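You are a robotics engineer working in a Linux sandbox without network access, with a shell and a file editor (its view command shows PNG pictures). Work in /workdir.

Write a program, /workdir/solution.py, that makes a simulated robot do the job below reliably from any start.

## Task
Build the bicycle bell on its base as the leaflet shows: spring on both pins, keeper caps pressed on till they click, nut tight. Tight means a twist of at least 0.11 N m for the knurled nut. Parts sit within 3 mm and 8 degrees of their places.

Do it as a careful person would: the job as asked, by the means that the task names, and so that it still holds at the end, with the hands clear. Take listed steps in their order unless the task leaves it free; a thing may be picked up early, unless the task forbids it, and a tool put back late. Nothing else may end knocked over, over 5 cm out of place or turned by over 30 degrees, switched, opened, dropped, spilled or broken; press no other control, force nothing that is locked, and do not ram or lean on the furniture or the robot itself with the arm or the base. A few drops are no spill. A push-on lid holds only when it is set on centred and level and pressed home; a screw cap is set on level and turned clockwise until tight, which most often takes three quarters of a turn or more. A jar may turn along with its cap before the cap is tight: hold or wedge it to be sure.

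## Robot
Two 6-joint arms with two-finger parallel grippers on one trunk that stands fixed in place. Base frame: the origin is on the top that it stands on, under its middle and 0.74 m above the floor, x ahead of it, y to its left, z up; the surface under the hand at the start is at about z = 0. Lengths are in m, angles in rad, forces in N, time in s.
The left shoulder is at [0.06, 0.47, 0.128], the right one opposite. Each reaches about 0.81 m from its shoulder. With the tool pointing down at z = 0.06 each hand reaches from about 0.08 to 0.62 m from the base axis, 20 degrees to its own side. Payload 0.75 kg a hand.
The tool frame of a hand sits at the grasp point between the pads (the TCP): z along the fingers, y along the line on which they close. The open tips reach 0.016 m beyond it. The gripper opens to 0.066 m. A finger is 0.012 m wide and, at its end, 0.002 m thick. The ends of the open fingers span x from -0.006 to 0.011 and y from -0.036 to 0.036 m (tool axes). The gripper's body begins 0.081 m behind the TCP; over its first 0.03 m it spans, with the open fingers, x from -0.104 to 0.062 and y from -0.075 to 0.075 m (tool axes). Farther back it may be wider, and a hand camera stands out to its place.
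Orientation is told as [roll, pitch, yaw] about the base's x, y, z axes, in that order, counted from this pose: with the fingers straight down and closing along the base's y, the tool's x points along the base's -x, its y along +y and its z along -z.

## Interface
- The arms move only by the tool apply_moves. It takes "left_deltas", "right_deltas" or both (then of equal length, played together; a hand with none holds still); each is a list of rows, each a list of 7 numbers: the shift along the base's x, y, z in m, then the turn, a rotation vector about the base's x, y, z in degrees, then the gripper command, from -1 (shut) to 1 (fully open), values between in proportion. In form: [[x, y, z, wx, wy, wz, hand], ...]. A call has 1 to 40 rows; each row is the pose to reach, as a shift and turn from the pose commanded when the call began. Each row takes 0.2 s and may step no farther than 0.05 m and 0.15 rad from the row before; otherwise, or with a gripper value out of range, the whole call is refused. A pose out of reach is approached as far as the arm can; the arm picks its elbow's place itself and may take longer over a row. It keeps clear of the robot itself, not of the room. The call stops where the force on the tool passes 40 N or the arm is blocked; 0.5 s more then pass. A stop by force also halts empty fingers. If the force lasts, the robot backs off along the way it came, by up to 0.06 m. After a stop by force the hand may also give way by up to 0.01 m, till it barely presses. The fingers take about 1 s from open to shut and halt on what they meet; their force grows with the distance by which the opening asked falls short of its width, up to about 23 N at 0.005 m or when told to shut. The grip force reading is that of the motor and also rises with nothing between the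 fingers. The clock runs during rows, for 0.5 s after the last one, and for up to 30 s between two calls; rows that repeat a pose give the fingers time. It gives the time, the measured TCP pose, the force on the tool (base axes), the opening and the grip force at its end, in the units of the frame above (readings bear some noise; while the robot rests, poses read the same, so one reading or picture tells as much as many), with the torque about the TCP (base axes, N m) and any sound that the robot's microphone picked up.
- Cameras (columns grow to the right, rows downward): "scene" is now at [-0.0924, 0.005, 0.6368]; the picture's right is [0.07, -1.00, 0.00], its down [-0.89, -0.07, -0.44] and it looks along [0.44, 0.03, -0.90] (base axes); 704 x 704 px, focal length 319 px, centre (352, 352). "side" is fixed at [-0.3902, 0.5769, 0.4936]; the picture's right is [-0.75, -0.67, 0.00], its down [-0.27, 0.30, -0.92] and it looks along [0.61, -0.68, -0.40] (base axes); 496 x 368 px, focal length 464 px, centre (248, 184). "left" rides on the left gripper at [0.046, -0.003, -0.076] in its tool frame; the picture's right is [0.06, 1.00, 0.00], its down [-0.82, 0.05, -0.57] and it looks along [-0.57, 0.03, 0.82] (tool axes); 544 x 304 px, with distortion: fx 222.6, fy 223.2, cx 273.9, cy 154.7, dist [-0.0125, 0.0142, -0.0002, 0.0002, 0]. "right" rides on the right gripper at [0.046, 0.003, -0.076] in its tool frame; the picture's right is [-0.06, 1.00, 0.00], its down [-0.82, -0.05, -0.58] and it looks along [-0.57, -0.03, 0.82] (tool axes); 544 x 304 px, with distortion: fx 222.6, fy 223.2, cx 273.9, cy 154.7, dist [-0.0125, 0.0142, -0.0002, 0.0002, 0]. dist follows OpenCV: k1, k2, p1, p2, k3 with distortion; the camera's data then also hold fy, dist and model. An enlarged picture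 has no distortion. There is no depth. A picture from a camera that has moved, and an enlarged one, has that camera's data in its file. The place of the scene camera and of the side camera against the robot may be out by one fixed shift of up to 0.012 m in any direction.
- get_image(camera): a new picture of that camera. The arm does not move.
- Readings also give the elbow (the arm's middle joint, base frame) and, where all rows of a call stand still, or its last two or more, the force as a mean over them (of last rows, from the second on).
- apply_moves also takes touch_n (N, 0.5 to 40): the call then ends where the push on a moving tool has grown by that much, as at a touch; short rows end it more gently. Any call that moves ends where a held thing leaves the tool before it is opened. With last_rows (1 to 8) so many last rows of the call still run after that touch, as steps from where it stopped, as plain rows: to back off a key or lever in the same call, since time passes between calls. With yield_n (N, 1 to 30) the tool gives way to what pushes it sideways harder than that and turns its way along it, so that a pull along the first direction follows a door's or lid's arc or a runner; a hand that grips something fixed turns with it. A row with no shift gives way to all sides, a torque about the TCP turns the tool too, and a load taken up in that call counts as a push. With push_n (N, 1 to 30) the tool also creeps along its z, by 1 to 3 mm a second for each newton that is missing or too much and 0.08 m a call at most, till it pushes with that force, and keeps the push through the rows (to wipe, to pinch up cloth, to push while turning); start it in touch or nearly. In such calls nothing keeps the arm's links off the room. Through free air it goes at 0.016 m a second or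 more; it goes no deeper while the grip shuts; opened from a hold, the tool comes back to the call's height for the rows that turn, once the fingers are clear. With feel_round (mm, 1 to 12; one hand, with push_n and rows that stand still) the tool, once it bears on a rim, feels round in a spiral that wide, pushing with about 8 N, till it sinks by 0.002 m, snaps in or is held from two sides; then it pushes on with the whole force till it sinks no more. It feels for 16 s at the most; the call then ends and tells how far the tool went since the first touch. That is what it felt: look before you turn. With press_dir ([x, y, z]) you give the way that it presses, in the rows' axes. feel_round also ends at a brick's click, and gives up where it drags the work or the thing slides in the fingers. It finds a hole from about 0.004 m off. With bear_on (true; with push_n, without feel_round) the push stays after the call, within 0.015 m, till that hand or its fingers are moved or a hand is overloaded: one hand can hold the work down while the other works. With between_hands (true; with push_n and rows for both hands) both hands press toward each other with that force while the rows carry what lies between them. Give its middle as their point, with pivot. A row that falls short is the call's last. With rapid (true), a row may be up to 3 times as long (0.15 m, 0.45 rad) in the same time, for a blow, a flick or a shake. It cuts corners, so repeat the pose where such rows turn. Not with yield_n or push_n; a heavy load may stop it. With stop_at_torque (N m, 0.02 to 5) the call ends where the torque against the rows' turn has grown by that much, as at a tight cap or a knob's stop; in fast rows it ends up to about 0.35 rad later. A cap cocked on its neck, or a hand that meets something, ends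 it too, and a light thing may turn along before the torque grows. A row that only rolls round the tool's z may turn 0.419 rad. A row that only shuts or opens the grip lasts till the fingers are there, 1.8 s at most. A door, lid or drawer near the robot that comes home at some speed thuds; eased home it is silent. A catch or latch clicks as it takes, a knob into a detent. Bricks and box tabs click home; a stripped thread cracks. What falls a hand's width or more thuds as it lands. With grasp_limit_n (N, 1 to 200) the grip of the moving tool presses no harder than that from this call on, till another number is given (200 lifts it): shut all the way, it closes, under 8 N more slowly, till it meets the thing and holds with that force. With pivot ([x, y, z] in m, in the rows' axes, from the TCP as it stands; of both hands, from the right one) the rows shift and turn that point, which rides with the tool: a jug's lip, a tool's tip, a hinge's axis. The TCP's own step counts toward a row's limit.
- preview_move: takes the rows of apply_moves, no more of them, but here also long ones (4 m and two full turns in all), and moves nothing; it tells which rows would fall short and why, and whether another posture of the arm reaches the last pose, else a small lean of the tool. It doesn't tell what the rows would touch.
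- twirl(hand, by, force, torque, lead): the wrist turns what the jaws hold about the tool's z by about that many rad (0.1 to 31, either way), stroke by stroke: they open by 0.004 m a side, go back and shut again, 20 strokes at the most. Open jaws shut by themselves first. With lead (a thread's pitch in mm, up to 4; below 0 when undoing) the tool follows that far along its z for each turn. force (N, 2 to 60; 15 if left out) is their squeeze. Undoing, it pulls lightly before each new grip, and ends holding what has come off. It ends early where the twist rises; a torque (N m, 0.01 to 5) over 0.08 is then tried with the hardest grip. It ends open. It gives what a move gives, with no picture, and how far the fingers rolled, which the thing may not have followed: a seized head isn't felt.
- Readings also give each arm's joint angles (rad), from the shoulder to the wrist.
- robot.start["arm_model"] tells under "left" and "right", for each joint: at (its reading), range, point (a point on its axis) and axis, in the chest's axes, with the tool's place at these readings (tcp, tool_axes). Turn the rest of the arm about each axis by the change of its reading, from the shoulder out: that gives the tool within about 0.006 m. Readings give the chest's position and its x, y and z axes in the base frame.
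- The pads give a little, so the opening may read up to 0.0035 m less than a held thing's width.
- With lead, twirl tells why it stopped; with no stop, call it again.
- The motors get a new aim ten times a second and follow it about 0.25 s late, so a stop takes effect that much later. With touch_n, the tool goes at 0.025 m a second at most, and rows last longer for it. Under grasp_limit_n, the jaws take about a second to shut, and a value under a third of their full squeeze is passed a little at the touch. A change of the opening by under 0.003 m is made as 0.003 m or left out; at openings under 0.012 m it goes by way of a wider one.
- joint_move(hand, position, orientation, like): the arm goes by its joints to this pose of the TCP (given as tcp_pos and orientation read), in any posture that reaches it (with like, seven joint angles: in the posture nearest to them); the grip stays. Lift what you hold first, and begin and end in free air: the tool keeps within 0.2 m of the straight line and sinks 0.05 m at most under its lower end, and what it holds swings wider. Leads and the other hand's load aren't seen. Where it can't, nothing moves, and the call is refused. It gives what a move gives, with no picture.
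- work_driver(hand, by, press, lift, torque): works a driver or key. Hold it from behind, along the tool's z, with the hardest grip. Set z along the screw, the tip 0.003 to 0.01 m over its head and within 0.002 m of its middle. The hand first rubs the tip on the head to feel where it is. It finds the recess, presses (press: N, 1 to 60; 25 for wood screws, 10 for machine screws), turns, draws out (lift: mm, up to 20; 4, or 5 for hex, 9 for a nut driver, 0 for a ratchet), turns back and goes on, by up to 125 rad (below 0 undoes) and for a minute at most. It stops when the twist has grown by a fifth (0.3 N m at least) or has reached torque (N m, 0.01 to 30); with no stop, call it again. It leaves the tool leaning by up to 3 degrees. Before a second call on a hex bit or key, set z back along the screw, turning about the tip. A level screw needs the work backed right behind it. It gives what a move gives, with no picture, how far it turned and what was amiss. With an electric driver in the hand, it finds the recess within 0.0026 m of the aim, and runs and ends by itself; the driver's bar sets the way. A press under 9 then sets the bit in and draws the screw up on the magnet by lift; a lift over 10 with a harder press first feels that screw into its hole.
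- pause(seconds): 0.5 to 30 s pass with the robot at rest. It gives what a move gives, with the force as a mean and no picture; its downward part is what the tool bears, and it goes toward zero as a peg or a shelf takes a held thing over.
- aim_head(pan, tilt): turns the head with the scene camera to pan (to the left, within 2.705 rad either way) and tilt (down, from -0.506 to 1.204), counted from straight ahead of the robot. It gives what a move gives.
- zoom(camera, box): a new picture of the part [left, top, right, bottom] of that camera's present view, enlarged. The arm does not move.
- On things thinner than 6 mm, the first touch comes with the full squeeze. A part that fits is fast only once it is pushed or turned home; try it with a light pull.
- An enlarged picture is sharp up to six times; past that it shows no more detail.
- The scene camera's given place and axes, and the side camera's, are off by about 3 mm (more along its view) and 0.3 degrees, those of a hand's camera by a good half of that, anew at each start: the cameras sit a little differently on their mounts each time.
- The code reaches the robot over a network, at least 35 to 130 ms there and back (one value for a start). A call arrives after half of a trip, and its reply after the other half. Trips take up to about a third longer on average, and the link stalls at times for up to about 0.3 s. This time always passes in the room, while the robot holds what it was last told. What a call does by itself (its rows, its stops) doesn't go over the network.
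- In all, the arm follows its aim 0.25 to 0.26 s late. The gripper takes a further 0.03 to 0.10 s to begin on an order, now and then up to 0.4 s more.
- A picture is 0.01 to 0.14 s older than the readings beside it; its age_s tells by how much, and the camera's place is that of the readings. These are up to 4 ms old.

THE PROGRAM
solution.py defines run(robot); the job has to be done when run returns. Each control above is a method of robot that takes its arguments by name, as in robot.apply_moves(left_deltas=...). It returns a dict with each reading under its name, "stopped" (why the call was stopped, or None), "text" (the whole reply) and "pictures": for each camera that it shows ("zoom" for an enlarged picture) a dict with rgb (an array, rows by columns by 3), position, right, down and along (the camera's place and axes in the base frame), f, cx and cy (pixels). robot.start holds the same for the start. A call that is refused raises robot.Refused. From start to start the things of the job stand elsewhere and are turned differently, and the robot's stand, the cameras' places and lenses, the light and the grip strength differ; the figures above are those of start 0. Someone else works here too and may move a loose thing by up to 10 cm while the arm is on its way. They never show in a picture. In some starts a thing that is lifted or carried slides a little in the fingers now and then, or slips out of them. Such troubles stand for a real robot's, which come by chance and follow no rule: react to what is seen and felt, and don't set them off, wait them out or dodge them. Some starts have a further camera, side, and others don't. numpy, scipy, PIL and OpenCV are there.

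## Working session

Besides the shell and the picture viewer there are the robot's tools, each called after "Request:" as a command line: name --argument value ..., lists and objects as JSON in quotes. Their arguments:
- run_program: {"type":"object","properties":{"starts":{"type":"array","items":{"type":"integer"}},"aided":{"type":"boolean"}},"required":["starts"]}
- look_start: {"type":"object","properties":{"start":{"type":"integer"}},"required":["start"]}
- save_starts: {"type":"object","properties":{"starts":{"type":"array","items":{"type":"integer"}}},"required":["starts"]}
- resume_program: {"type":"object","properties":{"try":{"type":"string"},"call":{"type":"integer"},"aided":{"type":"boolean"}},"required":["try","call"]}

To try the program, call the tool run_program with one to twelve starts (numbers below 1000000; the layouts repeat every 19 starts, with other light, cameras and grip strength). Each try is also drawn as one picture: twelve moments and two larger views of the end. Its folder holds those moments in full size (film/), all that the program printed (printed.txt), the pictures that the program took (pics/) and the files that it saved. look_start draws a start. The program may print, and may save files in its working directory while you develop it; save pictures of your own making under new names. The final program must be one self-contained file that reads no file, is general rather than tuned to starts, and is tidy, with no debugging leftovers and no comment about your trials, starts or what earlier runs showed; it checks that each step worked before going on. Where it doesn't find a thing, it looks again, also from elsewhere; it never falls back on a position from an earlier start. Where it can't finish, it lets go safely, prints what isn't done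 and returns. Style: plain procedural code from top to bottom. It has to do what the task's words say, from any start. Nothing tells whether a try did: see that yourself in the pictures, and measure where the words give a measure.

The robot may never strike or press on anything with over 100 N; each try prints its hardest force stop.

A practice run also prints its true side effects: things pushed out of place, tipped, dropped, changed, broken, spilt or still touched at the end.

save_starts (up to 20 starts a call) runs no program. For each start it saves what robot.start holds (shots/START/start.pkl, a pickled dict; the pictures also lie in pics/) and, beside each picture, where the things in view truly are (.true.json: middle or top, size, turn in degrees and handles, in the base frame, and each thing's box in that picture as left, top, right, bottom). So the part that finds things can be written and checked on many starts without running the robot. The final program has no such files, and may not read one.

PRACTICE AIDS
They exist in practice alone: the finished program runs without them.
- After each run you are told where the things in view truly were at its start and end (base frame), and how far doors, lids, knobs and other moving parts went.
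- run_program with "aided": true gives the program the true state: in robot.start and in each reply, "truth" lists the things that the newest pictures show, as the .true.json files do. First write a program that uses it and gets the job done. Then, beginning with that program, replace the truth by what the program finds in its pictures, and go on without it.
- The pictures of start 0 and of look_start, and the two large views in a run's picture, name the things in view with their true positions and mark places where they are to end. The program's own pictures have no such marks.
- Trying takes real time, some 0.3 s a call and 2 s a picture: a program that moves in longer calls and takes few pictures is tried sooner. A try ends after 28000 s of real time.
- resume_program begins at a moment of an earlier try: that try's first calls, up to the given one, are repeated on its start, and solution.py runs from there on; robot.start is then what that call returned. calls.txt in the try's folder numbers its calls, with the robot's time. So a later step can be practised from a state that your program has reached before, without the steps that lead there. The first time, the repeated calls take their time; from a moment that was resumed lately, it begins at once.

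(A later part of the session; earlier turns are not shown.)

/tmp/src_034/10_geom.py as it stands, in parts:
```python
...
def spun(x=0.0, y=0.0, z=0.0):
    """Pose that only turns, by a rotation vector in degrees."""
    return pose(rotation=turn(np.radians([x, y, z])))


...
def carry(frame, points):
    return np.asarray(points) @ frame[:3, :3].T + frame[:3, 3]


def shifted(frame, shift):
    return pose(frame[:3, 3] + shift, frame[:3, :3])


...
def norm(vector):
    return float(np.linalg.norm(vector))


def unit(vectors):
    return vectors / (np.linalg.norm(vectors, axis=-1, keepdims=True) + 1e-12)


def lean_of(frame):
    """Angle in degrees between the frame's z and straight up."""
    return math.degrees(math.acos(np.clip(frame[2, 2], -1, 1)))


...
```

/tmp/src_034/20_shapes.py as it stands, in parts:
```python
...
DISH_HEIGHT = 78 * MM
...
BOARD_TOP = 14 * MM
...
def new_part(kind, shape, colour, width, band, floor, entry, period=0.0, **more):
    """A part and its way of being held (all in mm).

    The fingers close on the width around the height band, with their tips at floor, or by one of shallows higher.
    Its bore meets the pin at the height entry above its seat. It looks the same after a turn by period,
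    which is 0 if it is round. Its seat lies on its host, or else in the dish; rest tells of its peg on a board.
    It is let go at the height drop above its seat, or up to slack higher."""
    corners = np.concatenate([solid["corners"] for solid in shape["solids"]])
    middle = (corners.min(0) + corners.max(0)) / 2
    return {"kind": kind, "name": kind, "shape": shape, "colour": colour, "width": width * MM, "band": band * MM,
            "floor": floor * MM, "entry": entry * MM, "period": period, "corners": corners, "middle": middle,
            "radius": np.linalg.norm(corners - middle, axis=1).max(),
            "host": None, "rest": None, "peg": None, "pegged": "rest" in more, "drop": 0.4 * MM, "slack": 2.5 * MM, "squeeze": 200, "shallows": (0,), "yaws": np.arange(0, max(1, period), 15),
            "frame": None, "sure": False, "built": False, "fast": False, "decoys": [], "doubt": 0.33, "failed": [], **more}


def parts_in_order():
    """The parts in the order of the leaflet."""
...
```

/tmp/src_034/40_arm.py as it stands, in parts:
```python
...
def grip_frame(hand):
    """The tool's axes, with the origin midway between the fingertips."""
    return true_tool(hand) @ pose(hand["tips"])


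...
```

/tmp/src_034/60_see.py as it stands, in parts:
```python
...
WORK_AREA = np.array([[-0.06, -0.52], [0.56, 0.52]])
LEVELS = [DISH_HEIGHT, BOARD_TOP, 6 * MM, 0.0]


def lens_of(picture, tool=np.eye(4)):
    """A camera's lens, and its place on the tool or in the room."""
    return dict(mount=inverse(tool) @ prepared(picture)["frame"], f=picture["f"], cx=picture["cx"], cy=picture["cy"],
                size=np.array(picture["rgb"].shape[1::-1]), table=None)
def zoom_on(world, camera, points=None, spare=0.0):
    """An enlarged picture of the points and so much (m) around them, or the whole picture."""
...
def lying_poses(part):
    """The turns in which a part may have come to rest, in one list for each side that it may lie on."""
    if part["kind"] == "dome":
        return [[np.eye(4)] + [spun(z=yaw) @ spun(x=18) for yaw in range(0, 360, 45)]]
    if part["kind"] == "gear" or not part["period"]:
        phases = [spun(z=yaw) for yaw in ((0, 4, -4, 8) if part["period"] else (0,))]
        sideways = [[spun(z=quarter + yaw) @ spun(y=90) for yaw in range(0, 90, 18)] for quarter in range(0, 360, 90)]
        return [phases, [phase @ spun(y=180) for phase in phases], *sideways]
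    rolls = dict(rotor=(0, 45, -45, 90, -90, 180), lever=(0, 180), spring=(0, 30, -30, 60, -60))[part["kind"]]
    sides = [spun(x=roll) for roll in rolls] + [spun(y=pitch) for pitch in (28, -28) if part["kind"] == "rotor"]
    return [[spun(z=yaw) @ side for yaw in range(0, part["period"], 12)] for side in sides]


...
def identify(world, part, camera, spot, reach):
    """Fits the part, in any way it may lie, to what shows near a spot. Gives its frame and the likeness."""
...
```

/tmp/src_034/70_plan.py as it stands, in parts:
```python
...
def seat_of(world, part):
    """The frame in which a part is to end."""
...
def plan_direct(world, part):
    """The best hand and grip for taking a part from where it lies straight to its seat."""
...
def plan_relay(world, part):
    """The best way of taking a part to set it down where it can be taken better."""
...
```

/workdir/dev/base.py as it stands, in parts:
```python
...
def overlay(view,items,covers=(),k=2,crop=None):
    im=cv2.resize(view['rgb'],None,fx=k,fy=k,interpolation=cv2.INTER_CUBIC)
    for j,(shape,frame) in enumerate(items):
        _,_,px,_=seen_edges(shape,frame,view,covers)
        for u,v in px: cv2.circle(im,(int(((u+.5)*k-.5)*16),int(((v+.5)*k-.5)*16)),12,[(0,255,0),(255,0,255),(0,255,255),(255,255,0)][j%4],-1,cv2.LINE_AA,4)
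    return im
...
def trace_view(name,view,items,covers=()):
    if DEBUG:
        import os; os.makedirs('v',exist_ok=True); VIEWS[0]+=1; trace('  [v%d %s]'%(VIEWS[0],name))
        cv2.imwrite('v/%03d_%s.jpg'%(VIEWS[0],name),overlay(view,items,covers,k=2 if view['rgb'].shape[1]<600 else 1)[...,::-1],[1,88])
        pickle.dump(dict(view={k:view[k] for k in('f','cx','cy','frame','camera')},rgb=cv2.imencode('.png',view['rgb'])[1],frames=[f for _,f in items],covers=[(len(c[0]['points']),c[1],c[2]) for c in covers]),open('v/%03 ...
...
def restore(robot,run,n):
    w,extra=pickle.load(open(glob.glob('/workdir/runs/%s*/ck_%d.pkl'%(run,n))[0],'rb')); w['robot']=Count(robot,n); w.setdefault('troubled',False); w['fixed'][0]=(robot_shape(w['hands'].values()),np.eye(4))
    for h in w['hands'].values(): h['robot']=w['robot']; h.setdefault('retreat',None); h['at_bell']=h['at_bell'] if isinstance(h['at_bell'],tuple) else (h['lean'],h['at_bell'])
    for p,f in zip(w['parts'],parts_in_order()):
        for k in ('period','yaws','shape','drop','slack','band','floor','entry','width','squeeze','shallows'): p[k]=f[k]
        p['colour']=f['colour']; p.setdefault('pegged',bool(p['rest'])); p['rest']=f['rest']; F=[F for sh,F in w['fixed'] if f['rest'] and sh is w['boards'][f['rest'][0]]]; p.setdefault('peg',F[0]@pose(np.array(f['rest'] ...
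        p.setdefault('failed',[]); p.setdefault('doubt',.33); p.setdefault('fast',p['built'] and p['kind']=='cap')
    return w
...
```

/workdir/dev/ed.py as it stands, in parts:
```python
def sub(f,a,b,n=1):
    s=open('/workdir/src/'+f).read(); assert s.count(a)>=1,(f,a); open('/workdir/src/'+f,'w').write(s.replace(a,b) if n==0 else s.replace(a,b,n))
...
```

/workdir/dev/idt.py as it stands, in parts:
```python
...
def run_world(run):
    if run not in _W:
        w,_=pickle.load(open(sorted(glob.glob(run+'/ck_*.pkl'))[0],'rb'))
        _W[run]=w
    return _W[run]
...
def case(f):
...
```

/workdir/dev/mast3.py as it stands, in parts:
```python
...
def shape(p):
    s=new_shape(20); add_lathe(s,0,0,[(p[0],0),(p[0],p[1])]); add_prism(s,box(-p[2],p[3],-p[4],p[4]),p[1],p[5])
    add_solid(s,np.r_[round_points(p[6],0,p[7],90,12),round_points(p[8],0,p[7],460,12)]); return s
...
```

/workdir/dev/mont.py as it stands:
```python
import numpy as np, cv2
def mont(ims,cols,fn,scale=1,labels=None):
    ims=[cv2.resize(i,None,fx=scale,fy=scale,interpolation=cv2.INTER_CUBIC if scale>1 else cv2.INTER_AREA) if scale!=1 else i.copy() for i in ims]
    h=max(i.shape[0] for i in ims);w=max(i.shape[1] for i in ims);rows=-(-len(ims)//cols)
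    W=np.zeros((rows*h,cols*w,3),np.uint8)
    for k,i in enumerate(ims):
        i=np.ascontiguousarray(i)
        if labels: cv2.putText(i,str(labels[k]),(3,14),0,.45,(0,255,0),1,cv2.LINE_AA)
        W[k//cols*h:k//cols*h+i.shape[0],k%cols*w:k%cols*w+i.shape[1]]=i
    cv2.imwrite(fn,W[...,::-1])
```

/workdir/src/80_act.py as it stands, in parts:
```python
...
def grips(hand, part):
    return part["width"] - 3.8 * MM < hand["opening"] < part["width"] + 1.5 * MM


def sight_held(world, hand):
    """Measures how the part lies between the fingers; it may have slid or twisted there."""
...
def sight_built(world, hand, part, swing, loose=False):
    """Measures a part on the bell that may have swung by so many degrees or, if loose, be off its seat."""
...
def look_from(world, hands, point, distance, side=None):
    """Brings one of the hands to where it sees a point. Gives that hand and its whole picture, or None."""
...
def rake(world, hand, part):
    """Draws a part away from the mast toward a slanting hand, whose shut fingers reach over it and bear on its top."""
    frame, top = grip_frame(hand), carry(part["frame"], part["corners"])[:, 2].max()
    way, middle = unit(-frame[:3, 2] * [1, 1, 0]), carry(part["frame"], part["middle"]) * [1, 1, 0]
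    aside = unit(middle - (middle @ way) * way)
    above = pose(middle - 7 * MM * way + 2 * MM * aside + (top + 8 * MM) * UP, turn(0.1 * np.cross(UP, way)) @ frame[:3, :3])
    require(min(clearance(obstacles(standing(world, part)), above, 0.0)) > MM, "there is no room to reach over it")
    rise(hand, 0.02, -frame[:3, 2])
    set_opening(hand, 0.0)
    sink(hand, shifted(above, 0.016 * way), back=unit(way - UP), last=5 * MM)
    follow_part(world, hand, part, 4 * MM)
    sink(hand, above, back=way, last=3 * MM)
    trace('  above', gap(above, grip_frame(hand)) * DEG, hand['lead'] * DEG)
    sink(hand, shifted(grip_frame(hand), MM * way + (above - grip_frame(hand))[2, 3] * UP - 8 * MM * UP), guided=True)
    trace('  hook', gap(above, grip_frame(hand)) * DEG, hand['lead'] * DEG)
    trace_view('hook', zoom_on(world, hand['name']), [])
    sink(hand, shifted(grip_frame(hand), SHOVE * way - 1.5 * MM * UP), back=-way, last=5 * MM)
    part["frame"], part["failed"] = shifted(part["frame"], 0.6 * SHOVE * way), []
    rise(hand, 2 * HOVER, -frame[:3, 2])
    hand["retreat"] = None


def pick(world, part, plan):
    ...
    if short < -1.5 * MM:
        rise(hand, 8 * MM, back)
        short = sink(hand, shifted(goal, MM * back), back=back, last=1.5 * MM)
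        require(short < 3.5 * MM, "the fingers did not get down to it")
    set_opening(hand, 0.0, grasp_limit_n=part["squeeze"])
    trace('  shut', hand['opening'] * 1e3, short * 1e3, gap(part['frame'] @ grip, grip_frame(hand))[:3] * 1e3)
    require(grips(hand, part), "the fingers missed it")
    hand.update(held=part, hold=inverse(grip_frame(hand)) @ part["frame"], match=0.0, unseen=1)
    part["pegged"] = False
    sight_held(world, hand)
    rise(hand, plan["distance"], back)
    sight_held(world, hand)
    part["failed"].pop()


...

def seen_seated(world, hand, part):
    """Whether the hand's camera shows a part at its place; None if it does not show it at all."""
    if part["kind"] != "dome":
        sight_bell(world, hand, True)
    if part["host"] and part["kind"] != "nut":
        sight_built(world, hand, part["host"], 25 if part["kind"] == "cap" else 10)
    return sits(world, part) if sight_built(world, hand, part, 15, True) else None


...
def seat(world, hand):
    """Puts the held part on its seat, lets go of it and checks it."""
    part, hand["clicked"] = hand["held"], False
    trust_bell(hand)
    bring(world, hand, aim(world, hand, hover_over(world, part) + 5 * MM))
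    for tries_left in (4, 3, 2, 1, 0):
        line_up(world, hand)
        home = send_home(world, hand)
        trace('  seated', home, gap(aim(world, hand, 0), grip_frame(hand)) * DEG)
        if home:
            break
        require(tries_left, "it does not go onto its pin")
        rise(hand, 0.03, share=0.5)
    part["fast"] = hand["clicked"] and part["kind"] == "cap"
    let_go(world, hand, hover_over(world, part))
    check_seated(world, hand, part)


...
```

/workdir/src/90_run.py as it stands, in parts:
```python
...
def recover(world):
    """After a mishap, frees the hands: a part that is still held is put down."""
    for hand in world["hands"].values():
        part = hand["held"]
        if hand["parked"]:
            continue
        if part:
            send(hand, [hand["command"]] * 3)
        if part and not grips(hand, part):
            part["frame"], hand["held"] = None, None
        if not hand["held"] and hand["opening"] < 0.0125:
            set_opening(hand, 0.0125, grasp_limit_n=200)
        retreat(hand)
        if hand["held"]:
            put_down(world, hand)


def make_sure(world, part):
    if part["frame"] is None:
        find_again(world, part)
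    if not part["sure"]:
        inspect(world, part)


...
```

```bash
cd /workdir; cat runs/039_start46/dbg.txt | tr -s ' ' | cut -c1-170 | tail -n +29 | head -70
```

```text
 [v6 nut]
 part nut 0.56 [-2.75 0.58 0.12 -0.24 0.33 0.14]
 sink 4.3 [ 8.36 2.64 -5.49] [-0.23 0.29 0.41] F7
 REPLY None right hand out of reach, approached as far as the arm can: row 1 (row 1: the arm would meet the robot's body; short by 0.004 m and 0.0 rad)
 rise [-0.8 -2.7 -0.39] [-0.46 -0.01 0. ] [0.9, 5.2, -5.7]
 rise [-1.32 -4.1 3.41] [-0.46 -0.08 0.2 ] [-1.2, 5.4, -5.1]
 rise [-1.48 -7.48 5.63] [-0.34 0.06 0.33] [-0.7, 5.6, -6.8]
 rise [ -0.37 -13.45 10.86] [-0.23 0.06 0.27] [-0.4, 4.8, -5.9]
 rise [ -0.06 -16.54 11.47] [-0.17 0.1 0.2 ] [-0.8, 5.9, -5.2]
 sink 5.0 [ 2.34 0.29 -11.18] [0.73 0.4 0.01] F-3
 [v7 nut]
 part nut 0.5 [-1.1 0.12 -0.21 0.11 0.13 0.34]
 sink 6.5 [17.41 0.15 4.86] [ 0.97 -0.05 -0.05] F5
 sink 6.1 [10.49 -0.33 2.81] [-0.17 -0.11 -0.14] F4
 sink 3.7 [6.95 0.59 1.39] [-0.29 0.01 -0.29] F5
 sink 3.0 [ 3.23 0.02 -0.15] [-0.46 -0.06 -0.15] F5
 sink 3.2 [ 0.93 -0.25 -0.35] [-0.46 -0.06 -0.27] F6
 above [-0.27 -0.93 0.35 0.46 0.06 0.27] [ 0.35 7.14 2.52 0.64 0.07 -0.04]
 sink 2.9 [-1.42 -0.01 -4.36] [ 0.4 -0.02 0.06] F4
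 sink 2.0 [-1.88 -0.12 -3.82] [ 0.12 -0.03 0.06] F5
 sink 2.0 [-2.42 -0.34 -3.47] [-0.11 -0. 0. ] F6
 sink 2.0 [-3.2 -0.26 -2.86] [-0.52 -0.02 0.01] F5
 sink 2.0 [-3.53 -0.16 -2.5 ] [-0.69 0.03 -0.01] F6
 sink 2.5 [-4.54 0.04 -2.01] [-1.21 0.07 0.04] F7
 sink 2.0 [-4.67 0.05 -1.85] [-1.38 0.12 0.09] F8
 hook [ 0.48 1.85 -6.15 1.38 -0.09 0.13] [ 0.39 -1.76 -6.12 -0.75 0.08 0.03]
 [v8 hook]
 sink 12.2 [-23.87 -0.36 -0.47] [ 0.12 -0.11 0.08] F8
 sink 8.4 [-14.36 -0.65 -0.27] [ 0.12 -0.14 0.03] F7
 sink 5.0 [-5.47 0.46 3.06] [ 0.75 -0.18 0.04] F3
 sink 5.5 [1.36 0.17 8.1 ] [ 1.84 -0.26 -0.11] F5
 rise [-0.55 -5.75 7.65] [ 0.23 -0.11 -0.14] [1.0, 4.8, -7.0]
 rise [ -0.77 -12.35 10.25] [ 0.23 -0.11 -0.03] [-0.1, 5.0, -6.9]
 rise [ -0.87 -22.75 18.35] [ 0.23 -0.2 0.05] [-0.9, 5.4, -6.2]
 rise [ -0.75 -41.22 32.79] [ 0.4 -0.19 -0.06] [-0.7, 5.5, -7.7]
 rise [ -0.48 -56.22 41.39] [ 0.4 -0.13 0.04] [-0.4, 5.9, -6.9]
MISHAP nut it lay too near the mast
#### checkpoint 114 way t=68
 travel right 5 [ 4. 24. 47. 3.] [4. 3.]
 [v9 around]
 around 0.4 2103 [-1.78 0.96 2.1 0.23 0.16 1.16]
 [v10 identify]
 identify nut right [ 64. -59. 7.] 0 0.86 | true [ 62. -56. 7.] 0
== relay nut right 24.0
 travel right 5 [16. 37. 45. 22.] [16. 22.]
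 [v11 around]
 around 0.39 649 [ 2.18 2.49 1.38 -1.55 1.26 1.24]
 [v12 nut]
 part nut 0.72 [ 0.68 2.71 0.31 2.01 -0.64 -0.37]
 sink 13.7 [ 9.41 0.09 -23.53] [-0.13 0.26 0.09] F2
 sink 8.8 [ 7.13 -1.09 -14.01] [-0.05 0.35 0.14] F3
 sink 5.5 [ 5.37 -0.41 -7.87] [ 0.12 -0.08 0.04] F3
 sink 5.0 [ 4. -0.42 -3.04] [ 0.29 -0.04 -0.06] F3
 sink 4.4 [ 2.59 -0.14 3.13] [ 0.69 -0.08 -0.08] F3
 [v13 nut]
 part nut 0.64 [-2.4 -1.03 -1.52 2.8 -0.12 -1.23]
 sink 16.4 [ 8.1 -0.95 -32.64] [-0.56 0.19 0.54] F3
 sink 11.6 [ 7.25 -2.13 -19.99] [-0.28 0.27 0.06] F3
 sink 7.5 [ 5.01 0.07 -12.67] [-0.27 -0.11 -0.45] F2
 sink 4.8 [ 6.09 0.79 -5.93] [ 0.46 -0.13 0.19] F3
 sink 3.0 [ 6.27 0.39 -1.67] [ 0.81 -0.07 0.11] F4
 sink 4.0 [2.16 0.07 0.52] [ 0.76 -0.07 0.17] F4
 [v14 nut]
 part nut 0.59 [-2.53 -0.84 -0.71 1.49 -1.32 -1.14]
 sink 4.4 [ -2.31 0.45 -12.14] [-0.04 -0.41 0.03] F2
 sink 3.5 [ 1.19 -0.03 -6.64] [-0.04 -0.36 -0.11] F2
 sink 2.3 [ 0.77 -0.12 -4.36] [-0.14 -0.29 -0.14] F2
 sink 2.0 [ 0.69 -0.2 -2.65] [-0.08 -0.31 -0.03] F2
 sink 2.7 [ 0.41 -0.23 0.57] [ 0.03 -0.32 -0.15] F3
 shut 13.9 -0.34 [ 0.35 0.02 -0.63]
```

```bash
cd /workdir; cat > /tmp/e.py <<'E'
exec(open('/workdir/dev/ed.py').read())
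sub('80_act.py','''shifted(grip_frame(hand), SHOVE * way - 1.5 * MM * UP), back=-way, last=5 * MM)
    part["frame"], part["failed"] = shifted(part["frame"], 0.6 * SHOVE * way), []''','''shifted(grip_frame(hand), 0.024 * way - MM * UP), back=-way, last=5 * MM)
    part["frame"], part["failed"] = shifted(part["frame"], 0.015 * way), []''')
sub('80_act.py','''    trace_view('hook', zoom_on(world, hand['name']), [])
''','')
E
python /tmp/e.py; cat dev/idt.py; cat dev/drops.py | head -30; for s in 10 13; do grep 'MISHAP\|== \|identify \|####\|CHAOS' runs/033_start$s/dbg.txt | tr -s ' ' | cut -c1-150 | head -24; done
```

```text
# offline identify cases: case(file) -> world, part, view, record
exec(open('/workdir/dev/base.py').read())
import os
PARTS=parts_in_order(); _W={}
def loadview(f):
    d=pickle.load(open(f,'rb')); v=d['view']; F=v['frame']
    view=prepared(dict(v,rgb=cv2.imdecode(d['rgb'],1),right=F[:3,0],down=F[:3,1],along=F[:3,2],position=F[:3,3])); return view
def run_world(run):
    if run not in _W:
        w,_=pickle.load(open(sorted(glob.glob(run+'/ck_*.pkl'))[0],'rb'))
        _W[run]=w
    return _W[run]
SH=dict(stand=stand_shape(),gear=gear_board_shape(),dome=dome_board_shape(),leaflet=leaflet_shape())
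def case(f):
    r=pickle.load(open(f,'rb')); run=os.path.dirname(os.path.dirname(f)); w0=run_world(run)
    view=loadview('%s/v/%03d.pkl'%(run,r['n']))
    old={(len(s['solids']),len(s['points'])):s for s,_ in w0['fixed']}
    def new(s): return SH['stand'] if s is w0['stand'] else SH['leaflet'] if s is w0['leaflet'] else SH['gear'] if s is w0['boards'][0] else SH['dome'] if s is w0['boards'][1] else robot_shape(w0['hands'].values())
    w=dict(w0,fixed=[(new(old[a,b]),F) for a,b,F in r['fixed']],bell=r['bell'],stand=SH['stand'],leaflet=SH['leaflet'],boards=[SH['gear'],SH['dome']])
    w['parts']=[dict(p,frame=q['frame'],built=q['built'],pegged=bool(q.get('pegged',q['rest']))) for p,q in zip(PARTS,r['parts'])]
    for p in w['parts']:
        F=[F for s,F in w['fixed'] if p['rest'] and s is w['boards'][p['rest'][0]]]
        p['peg']=F[0]@pose(np.array(p['rest'][1:])*MM) if F else None
    w['lenses']={k:dict(l,table=r['table']) for k,l in w0['lenses'].items()}
    if r['finger']:
        h=dict(w['hands'][view['camera']],opening=r['finger'][0],read=r['finger'][1],offset=np.zeros(3),lean=np.eye(3),tips=np.zeros(3),held=None)
        w['hands']=dict(w['hands']); w['hands'][view['camera']]=h
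    return w,part_of(w,r['part']),view,r
def verdict(part,frame,r):
    c=carry(frame,part['middle']); best=None
    for t in r['truth']:
        d=norm(np.array(t['centre'][:2])-c[:2]); dz=abs(t['centre'][2]-c[2]); dt=abs(lean_of(frame)-t['tilt'])
        if part['kind'] in('ring','spring'): dt=min(dt,abs(180-lean_of(frame)-t['tilt']))
        if best is None or d<best[0]: best=(d,dz,dt)
    if best is None or best[0]>.02: return 'false'
    return 'good' if best[0]<.013 and best[1]<.004 and best[2]<16 else 'posed'
import sys,re,glob
for f in sorted(glob.glob('/workdir/runs/%s*/dbg.txt'%sys.argv[1])):
    L=open(f).read().split('\n'); print('#####',f.split('/')[-2])
    idx=[i for i,l in enumerate(L) if l.startswith('MISHAP') and 'left the tool' in l]
    for i in idx:
        name=re.match(r'MISHAP (.*?) (CHAOS|stopped)',L[i]).group(1)
        j=next((k for k in range(i+1,len(L)) if L[k].startswith('#### checkpoint') and name not in L[k]),len(L))
        seg=L[i:j]; drop=[l for l in L[i-4:i] if l.startswith('CHAOS')]
        ids=[l for l in seg if l.startswith('  identify')]
        true=[l.split('| true')[1].strip() for l in ids if '| true' in l]
        T=[t for k,t in enumerate(true) if k==0 or t!=true[k-1]]
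        steps=[l[3:].replace(name,'').strip() for l in seg if l.startswith('==')]
        ck=[l.split()[2] for l in seg if l.startswith('#### checkpoint')][:1]
        print(' ',name,ck,drop and drop[0].split('[')[1],'GIVEUP' if any('GIVEUP' in l for l in seg) else 'ok','n_id',len(ids),'| true',T[:5],'|',steps[:8])
 identify rotor scene [142. -82. 13.] 0 0.79 | true [143. -84. 13.] 0
 identify rotor scene [142. -82. 13.] 0 0.74 | true [143. -84. 13.] 0
 identify dome scene [ 178. -279. 20.] 4 0.06 | true [ 188. -311. 18.] 0
 identify dome scene [ 188. -308. 18.] 1 0.81 | true [ 188. -311. 18.] 0
 identify nut scene [ 305. -256. 21.] 0 0.63 | true [ 305. -258. 21.] 0
 identify nut scene [ 305. -256. 21.] 0 0.6 | true [ 305. -258. 21.] 0
#### checkpoint 43 way t=78
#### checkpoint 43 lever t=78
== plan lever left 12.0
CHAOS drop lever [0.2729, 0.0701, 0.1321]
 REPLY CHAOS the held thing left the tool 
MISHAP lever CHAOS the held thing left the tool
#### checkpoint 90 lever t=121
 identify lever scene [306. 112. 10.] 5 0.11 | true [291. 108. 12.] 88
 identify lever scene [288. 107. 9.] 178 0.12 | true [291. 108. 12.] 88
 identify lever left [262. 99. 11.] 8 0.06 | true [291. 108. 12.] 88
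 identify lever left [282. 100. 11.] 6 0.07 | true [291. 108. 12.] 88
 identify lever left [268. 89. 9.] 2 0.05 | true [291. 108. 12.] 88
 identify lever left [296. 108. 13.] 9 0.21 | true [291. 108. 12.] 88
 identify lever left [294. 99. 13.] 11 0.18 | true [291. 108. 12.] 88
 identify lever right [271. 116. 9.] 7 0.06 | true [291. 108. 12.] 88
 identify lever left [287. 105. 14.] 10 0.12 | true [291. 108. 12.] 88
 identify lever left [296. 107. 14.] 10 0.15 | true [291. 108. 12.] 88
MISHAP lever what was taken for it is something else
 identify rotor scene [309. 37. 13.] 0 0.82 | true [312. 38. 13.] 0
 identify dome scene [ 82. -141. 18.] 0 0.77 | true [ 85. -141. 18.] 0
 identify dome scene [ 82. -141. 18.] 0 0.79 | true [ 85. -141. 18.] 0
 identify nut scene [344. -23. 7.] 0 0.66 | true [348. -22. 7.] 0
#### checkpoint 37 way t=72
#### checkpoint 37 lever t=72
== plan lever left 12.0
CHAOS drop lever [0.2228, 0.0656, 0.1257]
 REPLY CHAOS the held thing left the tool 
MISHAP lever CHAOS the held thing left the tool
#### checkpoint 82 lever t=114
 identify lever scene [226. 126. 12.] 170 0.09 | true [223. 127. 12.] 90
 identify lever scene [226. 127. 12.] 168 0.09 | true [223. 127. 12.] 90
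 identify lever right [230. 136. 10.] 4 0.3 | true [223. 127. 12.] 90
 identify lever left [220. 130. 15.] 12 0.13 | true [223. 127. 12.] 90
 identify lever left [224. 133. 10.] 13 0.13 | true [223. 127. 12.] 90
MISHAP lever what was taken for it is something else
#### checkpoint 117 lever t=179
 identify lever right [222. 133. 17.] 19 0.31 | true [223. 127. 12.] 90
 identify lever left [226. 126. 16.] 13 0.13 | true [223. 127. 12.] 90
 identify lever left [214. 130. 9.] 7 0.06 | true [223. 127. 12.] 90
MISHAP lever what was taken for it is something else
#### checkpoint 150 lever t=239
 identify lever left [242. 119. 13.] 8 0.14 | true [223. 127. 12.] 90
```

```bash
cd /workdir; for s in 10 13; do grep -B1 'identify lever' runs/033_start$s/dbg.txt | grep '\[v' | tr -d '[]a-z ' | head -12| paste -sd,; done; cat > /tmp/a.py <<'E'
exec(open('/workdir/dev/base.py').read())
# stable rest poses from the convex hull
for p in parts_in_order():
    if p['kind'] not in('lever','dome','rotor','spring'): continue
    V=[];C=[]
    for s in p['shape']['solids']:
        h=ConvexHull(s['corners']); V.append(h.volume); C.append(s['middle'])
    com=np.average(C,0,V); H=ConvexHull(p['corners']); E=H.equations
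    rng=np.random.default_rng(0); D=unit(rng.normal(size=(3000,3))); P=p['corners'][H.vertices]-com
    for it in range(600):
        k=(D@P.T).argmax(1); g=P[k]-(P[k]*D).sum(1)[:,None]*D; D=unit(D-(0.03 if it<400 else .005)*unit(g))
    out=[]
    for d in D:
        for o in out:
            if o[0]@d>.985: o[1]+=1; break
        else: out.append([d,1])
    print(p['kind'],'com',com*1e3)
    for d,n in sorted(out,key=lambda o:-o[1])[:7]: print('   down',d,n/30,'lean %.0f az %.0f h %.1f'%(np.degrees(np.arccos(-d[2])),np.degrees(np.arctan2(d[1],d[0])),(P@d).max()*1e3))
E
python /tmp/a.py; python dev/drops.py 033 | cut -c1-260
```

```text
23,24,28,32,34,37,39,41,44,46,50,55
21,22,27,29,31,36,38,40,51,54,55,57
lever com [ -9.61  -12.3     4.295]
   down [0.139 0.139 0.98 ] 34.36666666666667 lean 169 az 45 h 8.3
   down [ 0.002  0.002 -1.   ] 34.06666666666667 lean 0 az 43 h 4.4
   down [-0.801  0.598  0.012] 23.2 lean 91 az 143 h 6.7
   down [ 0.429 -0.903  0.001] 6.3 lean 90 az -65 h 13.9
   down [-0.667 -0.745 -0.005] 0.6666666666666666 lean 90 az -132 h 33.0
   down [-0.743  0.616  0.261] 0.36666666666666664 lean 105 az 140 h 8.1
   down [-0.53   0.395 -0.751] 0.2 lean 41 az 143 h 7.7
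spring com [-0. -0. -0.]
   down [0. 0. 1.] 9.966666666666667 lean 180 az 5 h 2.9
   down [ 0.     0.86  -0.511] 9.833333333333334 lean 59 az 90 h 2.9
   down [-0.004 -0.866  0.5  ] 9.466666666666667 lean 120 az -90 h 3.0
   down [ 0.003 -0.5    0.866] 9.066666666666666 lean 150 az -90 h 3.0
   down [ 0.    -0.861 -0.508] 8.966666666666667 lean 59 az -90 h 2.9
   down [-0.005 -0.    -1.   ] 8.766666666666667 lean 0 az -180 h 3.0
   down [0.002 0.866 0.5  ] 8.766666666666667 lean 120 az 90 h 3.0
rotor com [-0.    -0.    12.761]
   down [ 0.003 -1.     0.   ] 38.06666666666667 lean 90 az -90 h 7.4
   down [-0.003  1.     0.   ] 36.333333333333336 lean 90 az 90 h 7.4
   down [-0.001  0.002 -1.   ] 13.233333333333333 lean 0 az 120 h 12.8
   down [-0.004  0.001  1.   ] 12.366666666666667 lean 180 az 168 h 13.3
dome com [-0.    -0.    14.219]
   down [-0.004 -0.001 -1.   ] 31.1 lean 0 az -167 h 14.4
   down [ 0.003 -0.002  1.   ] 5.866666666666666 lean 180 az -33 h 20.8
   down [-0.669  0.001  0.744] 4.466666666666667 lean 138 az 180 h 22.8
   down [ 0.614 -0.255  0.747] 4.366666666666666 lean 138 az -23 h 22.7
   down [0.469 0.47  0.748] 4.2 lean 138 az 45 h 22.7
   down [-0.615 -0.253  0.746] 4.166666666666667 lean 138 az -158 h 22.7
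   down [ 0.665 -0.     0.747] 4.166666666666667 lean 138 az -0 h 22.7
##### 033_start0
  spring ['142'] [] GIVEUP n_id 30 | true ['[ 82. 131.  17.] 180', '[ 74. 113.  17.] 90', '[ 58. 104.   9.] 29'] | ['plan  left 24.0', 'relay  left -66.0', 'relay  left -72.0']
  spring ['181'] [] GIVEUP n_id 24 | true ['[ 74. 113.  17.] 90', '[ 58. 104.   9.] 29'] | ['relay  left -66.0', 'relay  left -72.0']
  rotor ['468'] 0.2191, 0.0919, 0.2003] ok n_id 3 | true ['[ 34. 106.  13.] 0'] | ['plan  left 12.0']
  first ring ['588'] 0.2188, 0.1135, 0.1905] GIVEUP n_id 119 | true ['[222.  64.  80.] 180', '[ 162. -176.   25.] 0', '[222.  64.  80.] 180', '[ 162. -176.   25.] 0', '[222.  64.  80.] 180'] | ['shove  left [-0.04  0.    0.  ]', 'relay  left 54.0', 'plan  left
  first cap ['1551'] 0.1947, -0.1547, 0.1505] GIVEUP n_id 91 | true ['[ 147. -182.   18.] 0', '[219. 112.  91.] 0', '[ 174. -270.   24.] 0', '[219. 112.  91.] 0', '[ 174. -270.   24.] 0'] | ['plan  right -24.0']
##### 033_start1
  gear ['245'] 0.3463, 0.0366, 0.1996] ok n_id 6 | true ['[335.  17.  85.] 167', '[254.  33.   4.] 0', '[119.  37.   4.] 0'] | ['relay  right -128.0', 'plan  left 24.0', 'plan  left 0.0']
  gear ['310'] [] ok n_id 3 | true ['[254.  33.   4.] 0', '[119.  37.   4.] 0'] | ['plan  left 24.0', 'plan  left 0.0']
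  first ring ['775'] 0.3101, -0.0085, 0.207] ok n_id 3 | true ['[270. -16.   5.] 153'] | ['plan  left 12.0']
  second ring ['906'] 0.2862, -0.1022, 0.1586] ok n_id 3 | true ['[ 260. -140.   16.] 0'] | ['plan  right -12.0']
  first cap ['1055'] 0.323, 0.0474, 0.1268] GIVEUP n_id 13 | true ['[320.  61. 101.] 0'] | []
  second cap ['1598'] 0.2875, -0.2063, 0.1523] ok n_id 5 | true ['[ 256. -238.   18.] 180', '[119. -37.   6.] 86', '[125. -35.   4.] 0'] | ['relay  right 128.0', 'relay  right -66.0', 'plan  left 0.0']
  dome ['1897'] 0.4124, 0.1224, 0.2462] ok n_id 3 | true ['[386.  57.  18.] 0'] | ['plan  left -24.0']
  nut ['2028'] 0.2159, -0.0369, 0.0978] ok n_id 2 | true ['[242. -17.   7.] 0'] | ['plan  left 0.0']
##### 033_start10
  lever ['90'] 0.2729, 0.0701, 0.1321] GIVEUP n_id 70 | true ['[291. 108.  12.] 88'] | ['plan  left 12.0']
##### 033_start13
  lever ['82'] 0.2228, 0.0656, 0.1257] GIVEUP n_id 33 | true ['[223. 127.  12.] 90'] | []
##### 033_start17
  lever ['179'] 0.3219, 0.1281, 0.1924] ok n_id 4 | true ['[273. 207.  30.] 30'] | ['plan  left 12.0']
  gear ['383'] 0.2089, 0.2518, 0.1376] ok n_id 6 | true ['[172. 238.  18.] 180', '[140. 245.  18.] 180', '[113. 256.   4.] 0'] | ['shove  left [-0.03  0.01  0.  ]', 'shove  left [-0.02  0.03  0.  ]', 'plan  left 0.0']
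##### 033_start18
  gear ['211'] 0.2184, 0.2028, 0.1639] ok n_id 3 | true ['[196. 264.  27.] 0'] | ['plan  left 0.0']
  rotor ['372'] 0.1425, -0.03, 0.2103] ok n_id 3 | true ['[140. -78.  13.] 0'] | ['plan  right -12.0']
  dome ['885'] 0.1661, 0.0431, 0.2105] GIVEUP n_id 98 | true ['[279. -74.  21.] 144'] | []
##### 033_start6
  gear ['205'] 0.2031, 0.2647, 0.1217] ok n_id 2 | true ['[196. 261.  27.] 0'] | ['plan  left 0.0']
  rotor ['343'] 0.2712, 0.0353, 0.2124] ok n_id 17 | true ['[270.  40.  91.] 0'] | ['plan  left 0.0', 'plan  left 0.0']
  first cap ['1102'] 0.269, 0.054, 0.1969] GIVEUP n_id 42 | true ['[261.  30.  84.] 88'] | []
  dome ['1859'] 0.272, 0.0377, 0.1996] ok n_id 2 | true ['[440.  18.  18.] 0'] | ['plan  right -24.0']
##### 033_start7
  first ring ['357'] 0.1727, 0.0751, 0.1908] GIVEUP n_id 17 | true ['[163.  79.  86.] 124', '[ 148. -138.   25.] 0'] | ['plan  right 0.0', 'plan  right 12.0', 'plan  right -12.0', 'plan  right 36.0', 'plan  right 12.0', 'plan  right 24.0', 'plan  right -24.0',
  second ring ['1080'] 0.1705, 0.1052, 0.1196] GIVEUP n_id 12 | true ['[183. 113.  81.] 10', '[163.  79.  86.] 123', '[183. 113.  81.] 10', '[163.  79.  86.] 123'] | ['plan  right 24.0', 'plan  right -24.0', 'plan  right -24.0', 'plan  right 24.0', 'plan  righ
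  first cap ['1298'] 0.1731, -0.0834, 0.1483] GIVEUP n_id 54 | true ['[ 179. -144.   20.] 86', '[156.  68.  84.] 90'] | ['plan  left 48.0', 'plan  right 48.0']
  second cap ['1891'] 0.1598, -0.2181, 0.1341] GIVEUP n_id 38 | true ['[156.  68.  84.] 90'] | []
  nut ['2408'] 0.1674, 0.0847, 0.16] GIVEUP n_id 31 | true ['[170.  90. 135.] 0'] | []
```

```bash
cd /workdir; cat > /tmp/e.py <<'E'
exec(open('/workdir/dev/ed.py').read())
sub('60_see.py','''    rolls = dict(rotor=(0, 45, -45, 90, -90, 180), lever=(0, 180), spring=(0, 30, -30, 60, -60))[part["kind"]]
    sides = [spun(x=roll) for roll in rolls] + [spun(y=pitch) for pitch in (28, -28) if part["kind"] == "rotor"]
    return [[spun(z=yaw) @ side for yaw in range(0, part["period"], 12)] for side in sides]
''','''    return [[spun(z=yaw) @ spun(y=lean) @ spun(z=-toward) for yaw in range(0, part["period"], 12)]
            for lean, toward in SIDES[part["kind"]]]
''')
sub('60_see.py','''LEVELS = [DISH_HEIGHT, BOARD_TOP, 6 * MM, 0.0]
''','''LEVELS = [DISH_HEIGHT, BOARD_TOP, 6 * MM, 0.0]
# The ways in which a part rests: by how many degrees it leans, and toward which of its own directions.
SIDES = dict(lever=[(0, 0), (169, 45), (90, 143), (90, -65)],
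             spring=[(lean, 90) for lean in (0, 30, -30, 60, -60)],
             rotor=[(lean, 90) for lean in (0, 45, -45, 90, -90, 180)] + [(28, 0), (-28, 0)])
''')
sub('90_run.py','''        if part and not grips(hand, part):
            part["frame"], hand["held"] = None, None
''','''        if part and not grips(hand, part):
            part["over_bell"] = norm((grip_frame(hand) - world["bell"])[:2, 3]) < 0.05
            part["frame"], hand["held"] = None, None
''')
sub('90_run.py','''def make_sure(world, part):''','''def fell_home(world, part):
    """Whether a part that was lost over the bell has fallen onto its own seat."""
    sighting = look_from(world, world["hands"].values(), seat_of(world, part)[:3, 3], 0.075)
    part["frame"] = seat_of(world, part)
    part["built"] = bool(sighting and seen_seated(world, sighting[0], part, dict(lever=30, rotor=90).get(part["kind"], 15)))
    part["frame"] = part["frame"] if part["built"] else None
    return part["built"]


def make_sure(world, part):''')
sub('90_run.py','''    make_sure(world, part)
    plan = plan_direct(world, part)[1]
''','''    if part["frame"] is None and part["over_bell"] and fell_home(world, part):
        return
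    make_sure(world, part)
    plan = plan_direct(world, part)[1]
''')
sub('80_act.py','def seen_seated(world, hand, part):','def seen_seated(world, hand, part, swing=15):')
sub('80_act.py','sight_built(world, hand, part, 15, True) else None','sight_built(world, hand, part, swing, True) else None')
sub('80_act.py','''    part["pegged"] = False
    sight_held(world, hand)''','''    part["pegged"] = part["over_bell"] = False
    sight_held(world, hand)''')
sub('80_act.py','''    part["fast"] = hand["clicked"] and part["kind"] == "cap"
''','''    part["fast"], part["over_bell"] = hand["clicked"] and part["kind"] == "cap", True
''')
sub('20_shapes.py','"frame": None, "sure": False,','"frame": None, "over_bell": False, "sure": False,')
E
python /tmp/e.py; sed -i "s/p.setdefault('failed',\[\]);/p.setdefault('failed',[]); p.setdefault('over_bell',False);/" dev/base.py; cat > /tmp/a.py <<'E'
exec(open('/workdir/dev/idt.py').read())
ims=[];L=[]
for run,ids in (('033_start10',(23,24,28,34,39,44)),('033_start13',(21,22,27,29,31,36))):
  for i in ids:
    w,part,view,r=case('/workdir/runs/%s/v/id_%03d.pkl'%(run,i)); zoom_on=lambda *a:view; t0=time.time()
    F,like=identify(w,part,view['camera'],r['spot'],r['reach']); print(run,i,view['camera'],np.round(carry(F,part['middle'])*1e3),round(lean_of(F)),'%.2f'%like,r['truth'][0]['centre'],'%.1fs'%(time.time()-t0))
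    im=overlay(view,[(part['shape'],F)],k=1); k=300/max(im.shape[:2]); ims.append(cv2.resize(im,None,fx=k,fy=k)); L.append('%d %.2f'%(i,like))
    if i in(28,27):
        part['frame']=F; part['pegged']=False
        for h in w['hands'].values(): pass
        w2=dict(w,hands=run_world('/workdir/runs/'+run)['hands'],lenses=run_world('/workdir/runs/'+run)['lenses'])
        t0=time.time(); c,p=plan_direct(w2,part); print(' direct',c,p and np.degrees(math.atan2(p['grip'][2,0],-p['grip'][2,2])),time.time()-t0)
        c,p=plan_relay(w2,part); print(' relay',c,p and np.round(p['grip'][:3,2],2),time.time()-t0)
mont(ims,4,'/tmp/m.png',labels=L)
E
python /tmp/a.py
```

```text
033_start10 23 scene [293. 112.  11.] 88 0.67 [0.291, 0.108, 0.012] 1.1s
033_start10 24 scene [293. 112.  11.] 88 0.68 [0.291, 0.108, 0.012] 1.2s
033_start10 28 left [285. 110.   9.] 92 0.32 [0.291, 0.108, 0.012] 1.1s
 direct inf None 0.7223505973815918
 relay 7.440891006604723 [-0.46  0.79 -0.41] 3.2124476432800293
033_start10 34 left [268.  89.   9.] 2 0.05 [0.291, 0.108, 0.012] 1.6s
033_start10 39 left [292. 108.  10.] 88 0.74 [0.291, 0.108, 0.012] 1.0s
033_start10 44 left [293. 112.  13.] 88 0.66 [0.291, 0.108, 0.012] 0.9s
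033_start13 21 scene [219. 128.  12.] 90 0.70 [0.223, 0.127, 0.012] 1.3s
033_start13 22 scene [219. 128.  12.] 90 0.69 [0.223, 0.127, 0.012] 1.3s
033_start13 27 right [219. 127.  13.] 91 0.76 [0.223, 0.127, 0.012] 1.0s
 direct inf None 0.7858638763427734
 relay inf None 1.8364601135253906
033_start13 29 left [218. 128.  13.] 90 0.57 [0.223, 0.127, 0.012] 1.0s
033_start13 31 left [218. 127.  13.] 91 0.62 [0.223, 0.127, 0.012] 1.1s
033_start13 36 right [218. 127.  13.] 91 0.76 [0.223, 0.127, 0.012] 1.1s
```

View /tmp/m.png

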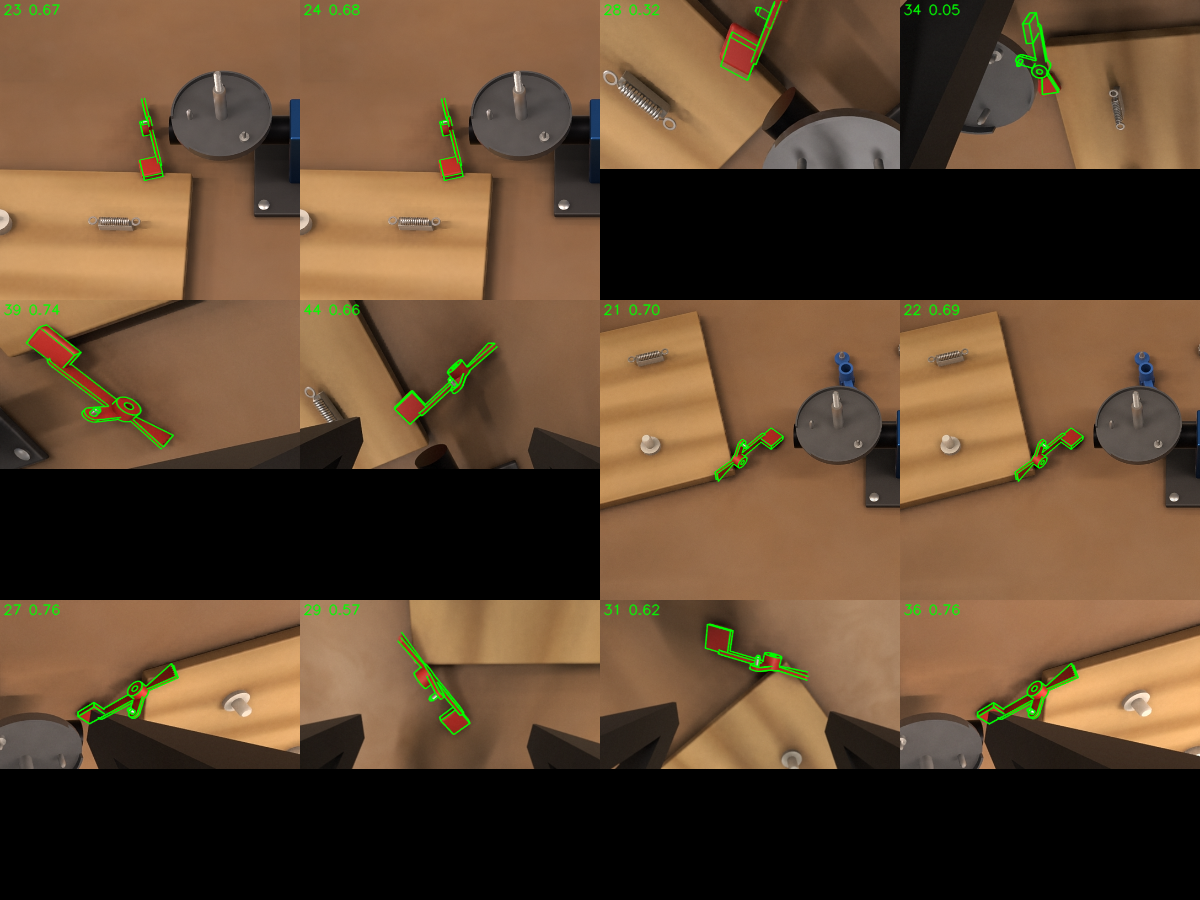

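```bash
cd /workdir; cat dev/drop.py; grep 'MISHAP\|== \|identify \|####\|CHAOS\|shut\|  part\|REPLY' runs/033_start0/dbg.txt | tr -s ' ' | cut -c1-130 | awk '/checkpoint.*spring/{f=1} f' | head -60
```

```text
exec(open('/workdir/dev/plan.py').read().split("if __name__")[0])
rng=np.random.default_rng(int(sys.argv[1])); kinds=sys.argv[2].split(','); N=int(sys.argv[3])
def rest_pose(p):
    k=p['kind']; r=rng.random()
    if k=='spring': T=spun(x=rng.uniform(-90,90))
    elif k=='rotor': T=[np.eye(4),spun(x=90),spun(x=46),spun(x=180),spun(y=21)][rng.integers(5)]
    elif k in('cap','nut'): T=[np.eye(4),spun(x=90),spun(x=180)][rng.integers(3)]
    elif k=='ring': T=np.eye(4)
    else: T=[np.eye(4),spun(x=180)][rng.integers(2)]
    return spun(z=rng.uniform(0,360))@T
for kind in kinds:
  res=[]
  for it in range(N):
    n=rng.integers(19); w=offline(n); w['leaflet']=None
    for p in w['parts']:
        if p['kind']==kind: break
        p['frame']=seat_of(w,p); p['built']=True
    O=obstacles(standing(w,p)); a=p['frame'][:3,3]; b=w['bell'][:3,3]; T=rest_pose(p)
    for _ in range(500):
        xy=(a+(b-a)*rng.random())[:2]+rng.normal(0,.03,2); lv=[l for l in LEVELS[1:] if room_for(O,np.array([[*xy,l-.002]]))[0]<0][0]
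        F=pose([*xy,0])@T@pose(-p['middle']); F[2,3]+=lv-carry(F,p['corners'])[:,2].min()
        if room_for(O,carry(F,np.concatenate([s['skin'] for s in p['shape']['solids']]))).min()>-1e-4: break
    p['frame']=settled(p,F); p['pegged']=False; s='%d %s l%.0f'%(n,np.round(carry(F,p['middle'])*1e3).astype(int),lean_of(p['frame'])); t0=time.time(); ok=False
    for k in range(4):
        c,pl=plan_direct(w,p)
        if pl: s+=' %s(%.1f)'%(desc(p,pl),c); ok=True; break
        c,pl=plan_relay(w,p)
        if not pl: s+=' FAIL'; break
        B=obstacles(standing(w,p)); F0=F=plan_place(B,free_spots(w,B,p),pl['hand'],p,pl['grip'])[1]
        s+=' [%s(%.1f)>l%.0f]'%(desc(p,pl),c,lean_of(F))
        if kind!='spring':
            z=F[:3,2]; z2=UP if z[2]>.7 else unit(z*[1,1,0]); F=pose(F[:3,3],turn(unit(np.cross(z,z2))*math.acos(min(1,z@z2)))@F[:3,:3]); F[2,3]+=carry(F0,p['corners'])[:,2].min()-carry(F,p['corners'])[:,2].min()
        p['frame']=settled(p,F)
    res.append(ok)
    if not ok or len(sys.argv)>4: print('  ',kind,s,'%.0fs'%(time.time()-t0),'d_bell %.0f'%(norm((xy-b[:2]))*1e3),flush=True)
  print(kind,sum(res),'of',N,flush=True)
#### checkpoint 108 spring t=151
== plan spring left 12.0
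 part spring 0.78 [ 0.65 7.93 -4.36 0.34 0.31 1.15]
 part spring 0.59 [ 1.32 -0.47 0.11 0.14 -0.21 0.64]
 part spring 0.71 [ 0.15 -0.31 0.1 0.3 -0.75 0.07]
 shut 39.4 -0.03 [-0.29 1.37 -1.14]
 part spring 0.73 [ 0.8 0.59 -0.02 0.2 -0.74 0.11]
 part spring 0.73 [ 0.18 -0.13 0.54 -0.1 0.11 0.06]
 REPLY stopped in row 19 (left hand): the held thing left the tool; the commanded pose is now the measured one heard: thud | stopp
MISHAP spring stopped in row 19 (left hand): the held thing left the tool; the commanded pose is now the measured one
#### checkpoint 142 spring t=188
 identify spring scene [ 87. 123. 17.] 8 0.82 | true [ 82. 131. 17.] 180
 identify spring scene [-52. 310. 3.] 32 0.0 | true [ 82. 131. 17.] 180
 identify spring scene [-27. 261. 4.] 67 0.01 | true [ 82. 131. 17.] 180
 identify spring scene [ 87. 123. 17.] 7 0.84 | true [ 82. 131. 17.] 180
 identify spring scene [-39. 258. 3.] 69 0.01 | true [ 82. 131. 17.] 180
 identify spring left [ 86. 124. 18.] 25 0.51 | true [ 82. 131. 17.] 180
== plan spring left 24.0
 part spring 0.43 [ 1.51 -0.82 1.17 6.72 0.38 -1.93]
 part spring 0.45 [ 0.32 -0.31 0.09 3.61 -3.6 -0.8 ]
 part spring 0.43 [ 0.21 0.55 -0.03 4.11 -4.85 -0.69]
 shut 28.9 0.12 [ 0.12 -0.05 -1.25]
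MISHAP spring the fingers missed it
 REPLY stopped in row 2 (left hand): the held thing left the tool; the commanded pose is now the measured one stopped in row 2 (le
MISHAP spring stopped in row 2 (left hand): the held thing left the tool; the commanded pose is now the measured one
#### checkpoint 181 spring t=235
 identify spring left [ 82. 115. 17.] 2 0.11 | true [ 74. 113. 17.] 90
 identify spring left [ 79. 104. 18.] 75 0.5 | true [ 74. 113. 17.] 90
== relay spring left -66.0
 part spring 0.37 [-0.18 0.59 -2.11 0.3 -4.43 0.32]
 part spring 0.47 [ 1.23 1.5 -3.26 -1.25 -3.16 0.07]
 part spring 0.43 [ 2.1 1.58 0.03 -0.39 -2.25 0.2 ]
MISHAP spring the fingers did not get down to it
#### checkpoint 217 spring t=280
 identify spring left [ 81. 102. 21.] 66 0.25 | true [ 74. 113. 17.] 90
 identify spring left [ 78. 102. 18.] 28 0.23 | true [ 74. 113. 17.] 90
MISHAP spring what was taken for it is something else
#### checkpoint 225 spring t=294
 identify spring scene [-32. 258. 4.] 30 0.0 | true [ 74. 113. 17.] 90
 identify spring scene [-64. 300. 3.] 65 0.0 | true [ 74. 113. 17.] 90
 identify spring left [210. 97. 81.] 14 0.05 | true [ 74. 113. 17.] 90
 identify spring left [205. -16. 11.] 42 0.09 | true [ 74. 113. 17.] 90
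 identify spring left [271. -7. 3.] 64 0.06 | true [ 74. 113. 17.] 90
 identify spring left [195. 41. 9.] 14 0.24 | true [ 74. 113. 17.] 90
 identify spring right [200. -2. 11.] 14 0.02 | true [ 74. 113. 17.] 90
 identify spring right [193. 97. 82.] 48 0.06 | true [ 74. 113. 17.] 90
 identify spring left [ -9. -100. 4.] 37 0.16 | true [ 74. 113. 17.] 90
 identify spring right [200. 0. 9.] 6 0.03 | true [ 74. 113. 17.] 90
 identify spring left [ 82. 102. 19.] 65 0.21 | true [ 74. 113. 17.] 90
 identify spring left [ 79. 106. 17.] 78 0.46 | true [ 74. 113. 17.] 90
== relay spring left -72.0
 part spring 0.57 [-0.95 -1.49 2.31 12.06 5.83 2.87]
 part spring 0.55 [-0.05 -0.81 0.94 -2.15 -3.42 -1.2 ]
 part spring 0.48 [ 0.39 -0.03 -0.89 3.31 1.07 1.64]
 shut 0.0 -0.03 [-1.37 -3.19 -0.12]
MISHAP spring the fingers missed it
#### checkpoint 332 spring t=475
 identify spring left [ 83. 101. 17.] 4 0.13 | true [ 58. 104. 9.] 29
 identify spring left [65. 95. 5.] 47 0.46 | true [ 58. 104. 9.] 29
MISHAP spring no hand can take it
```

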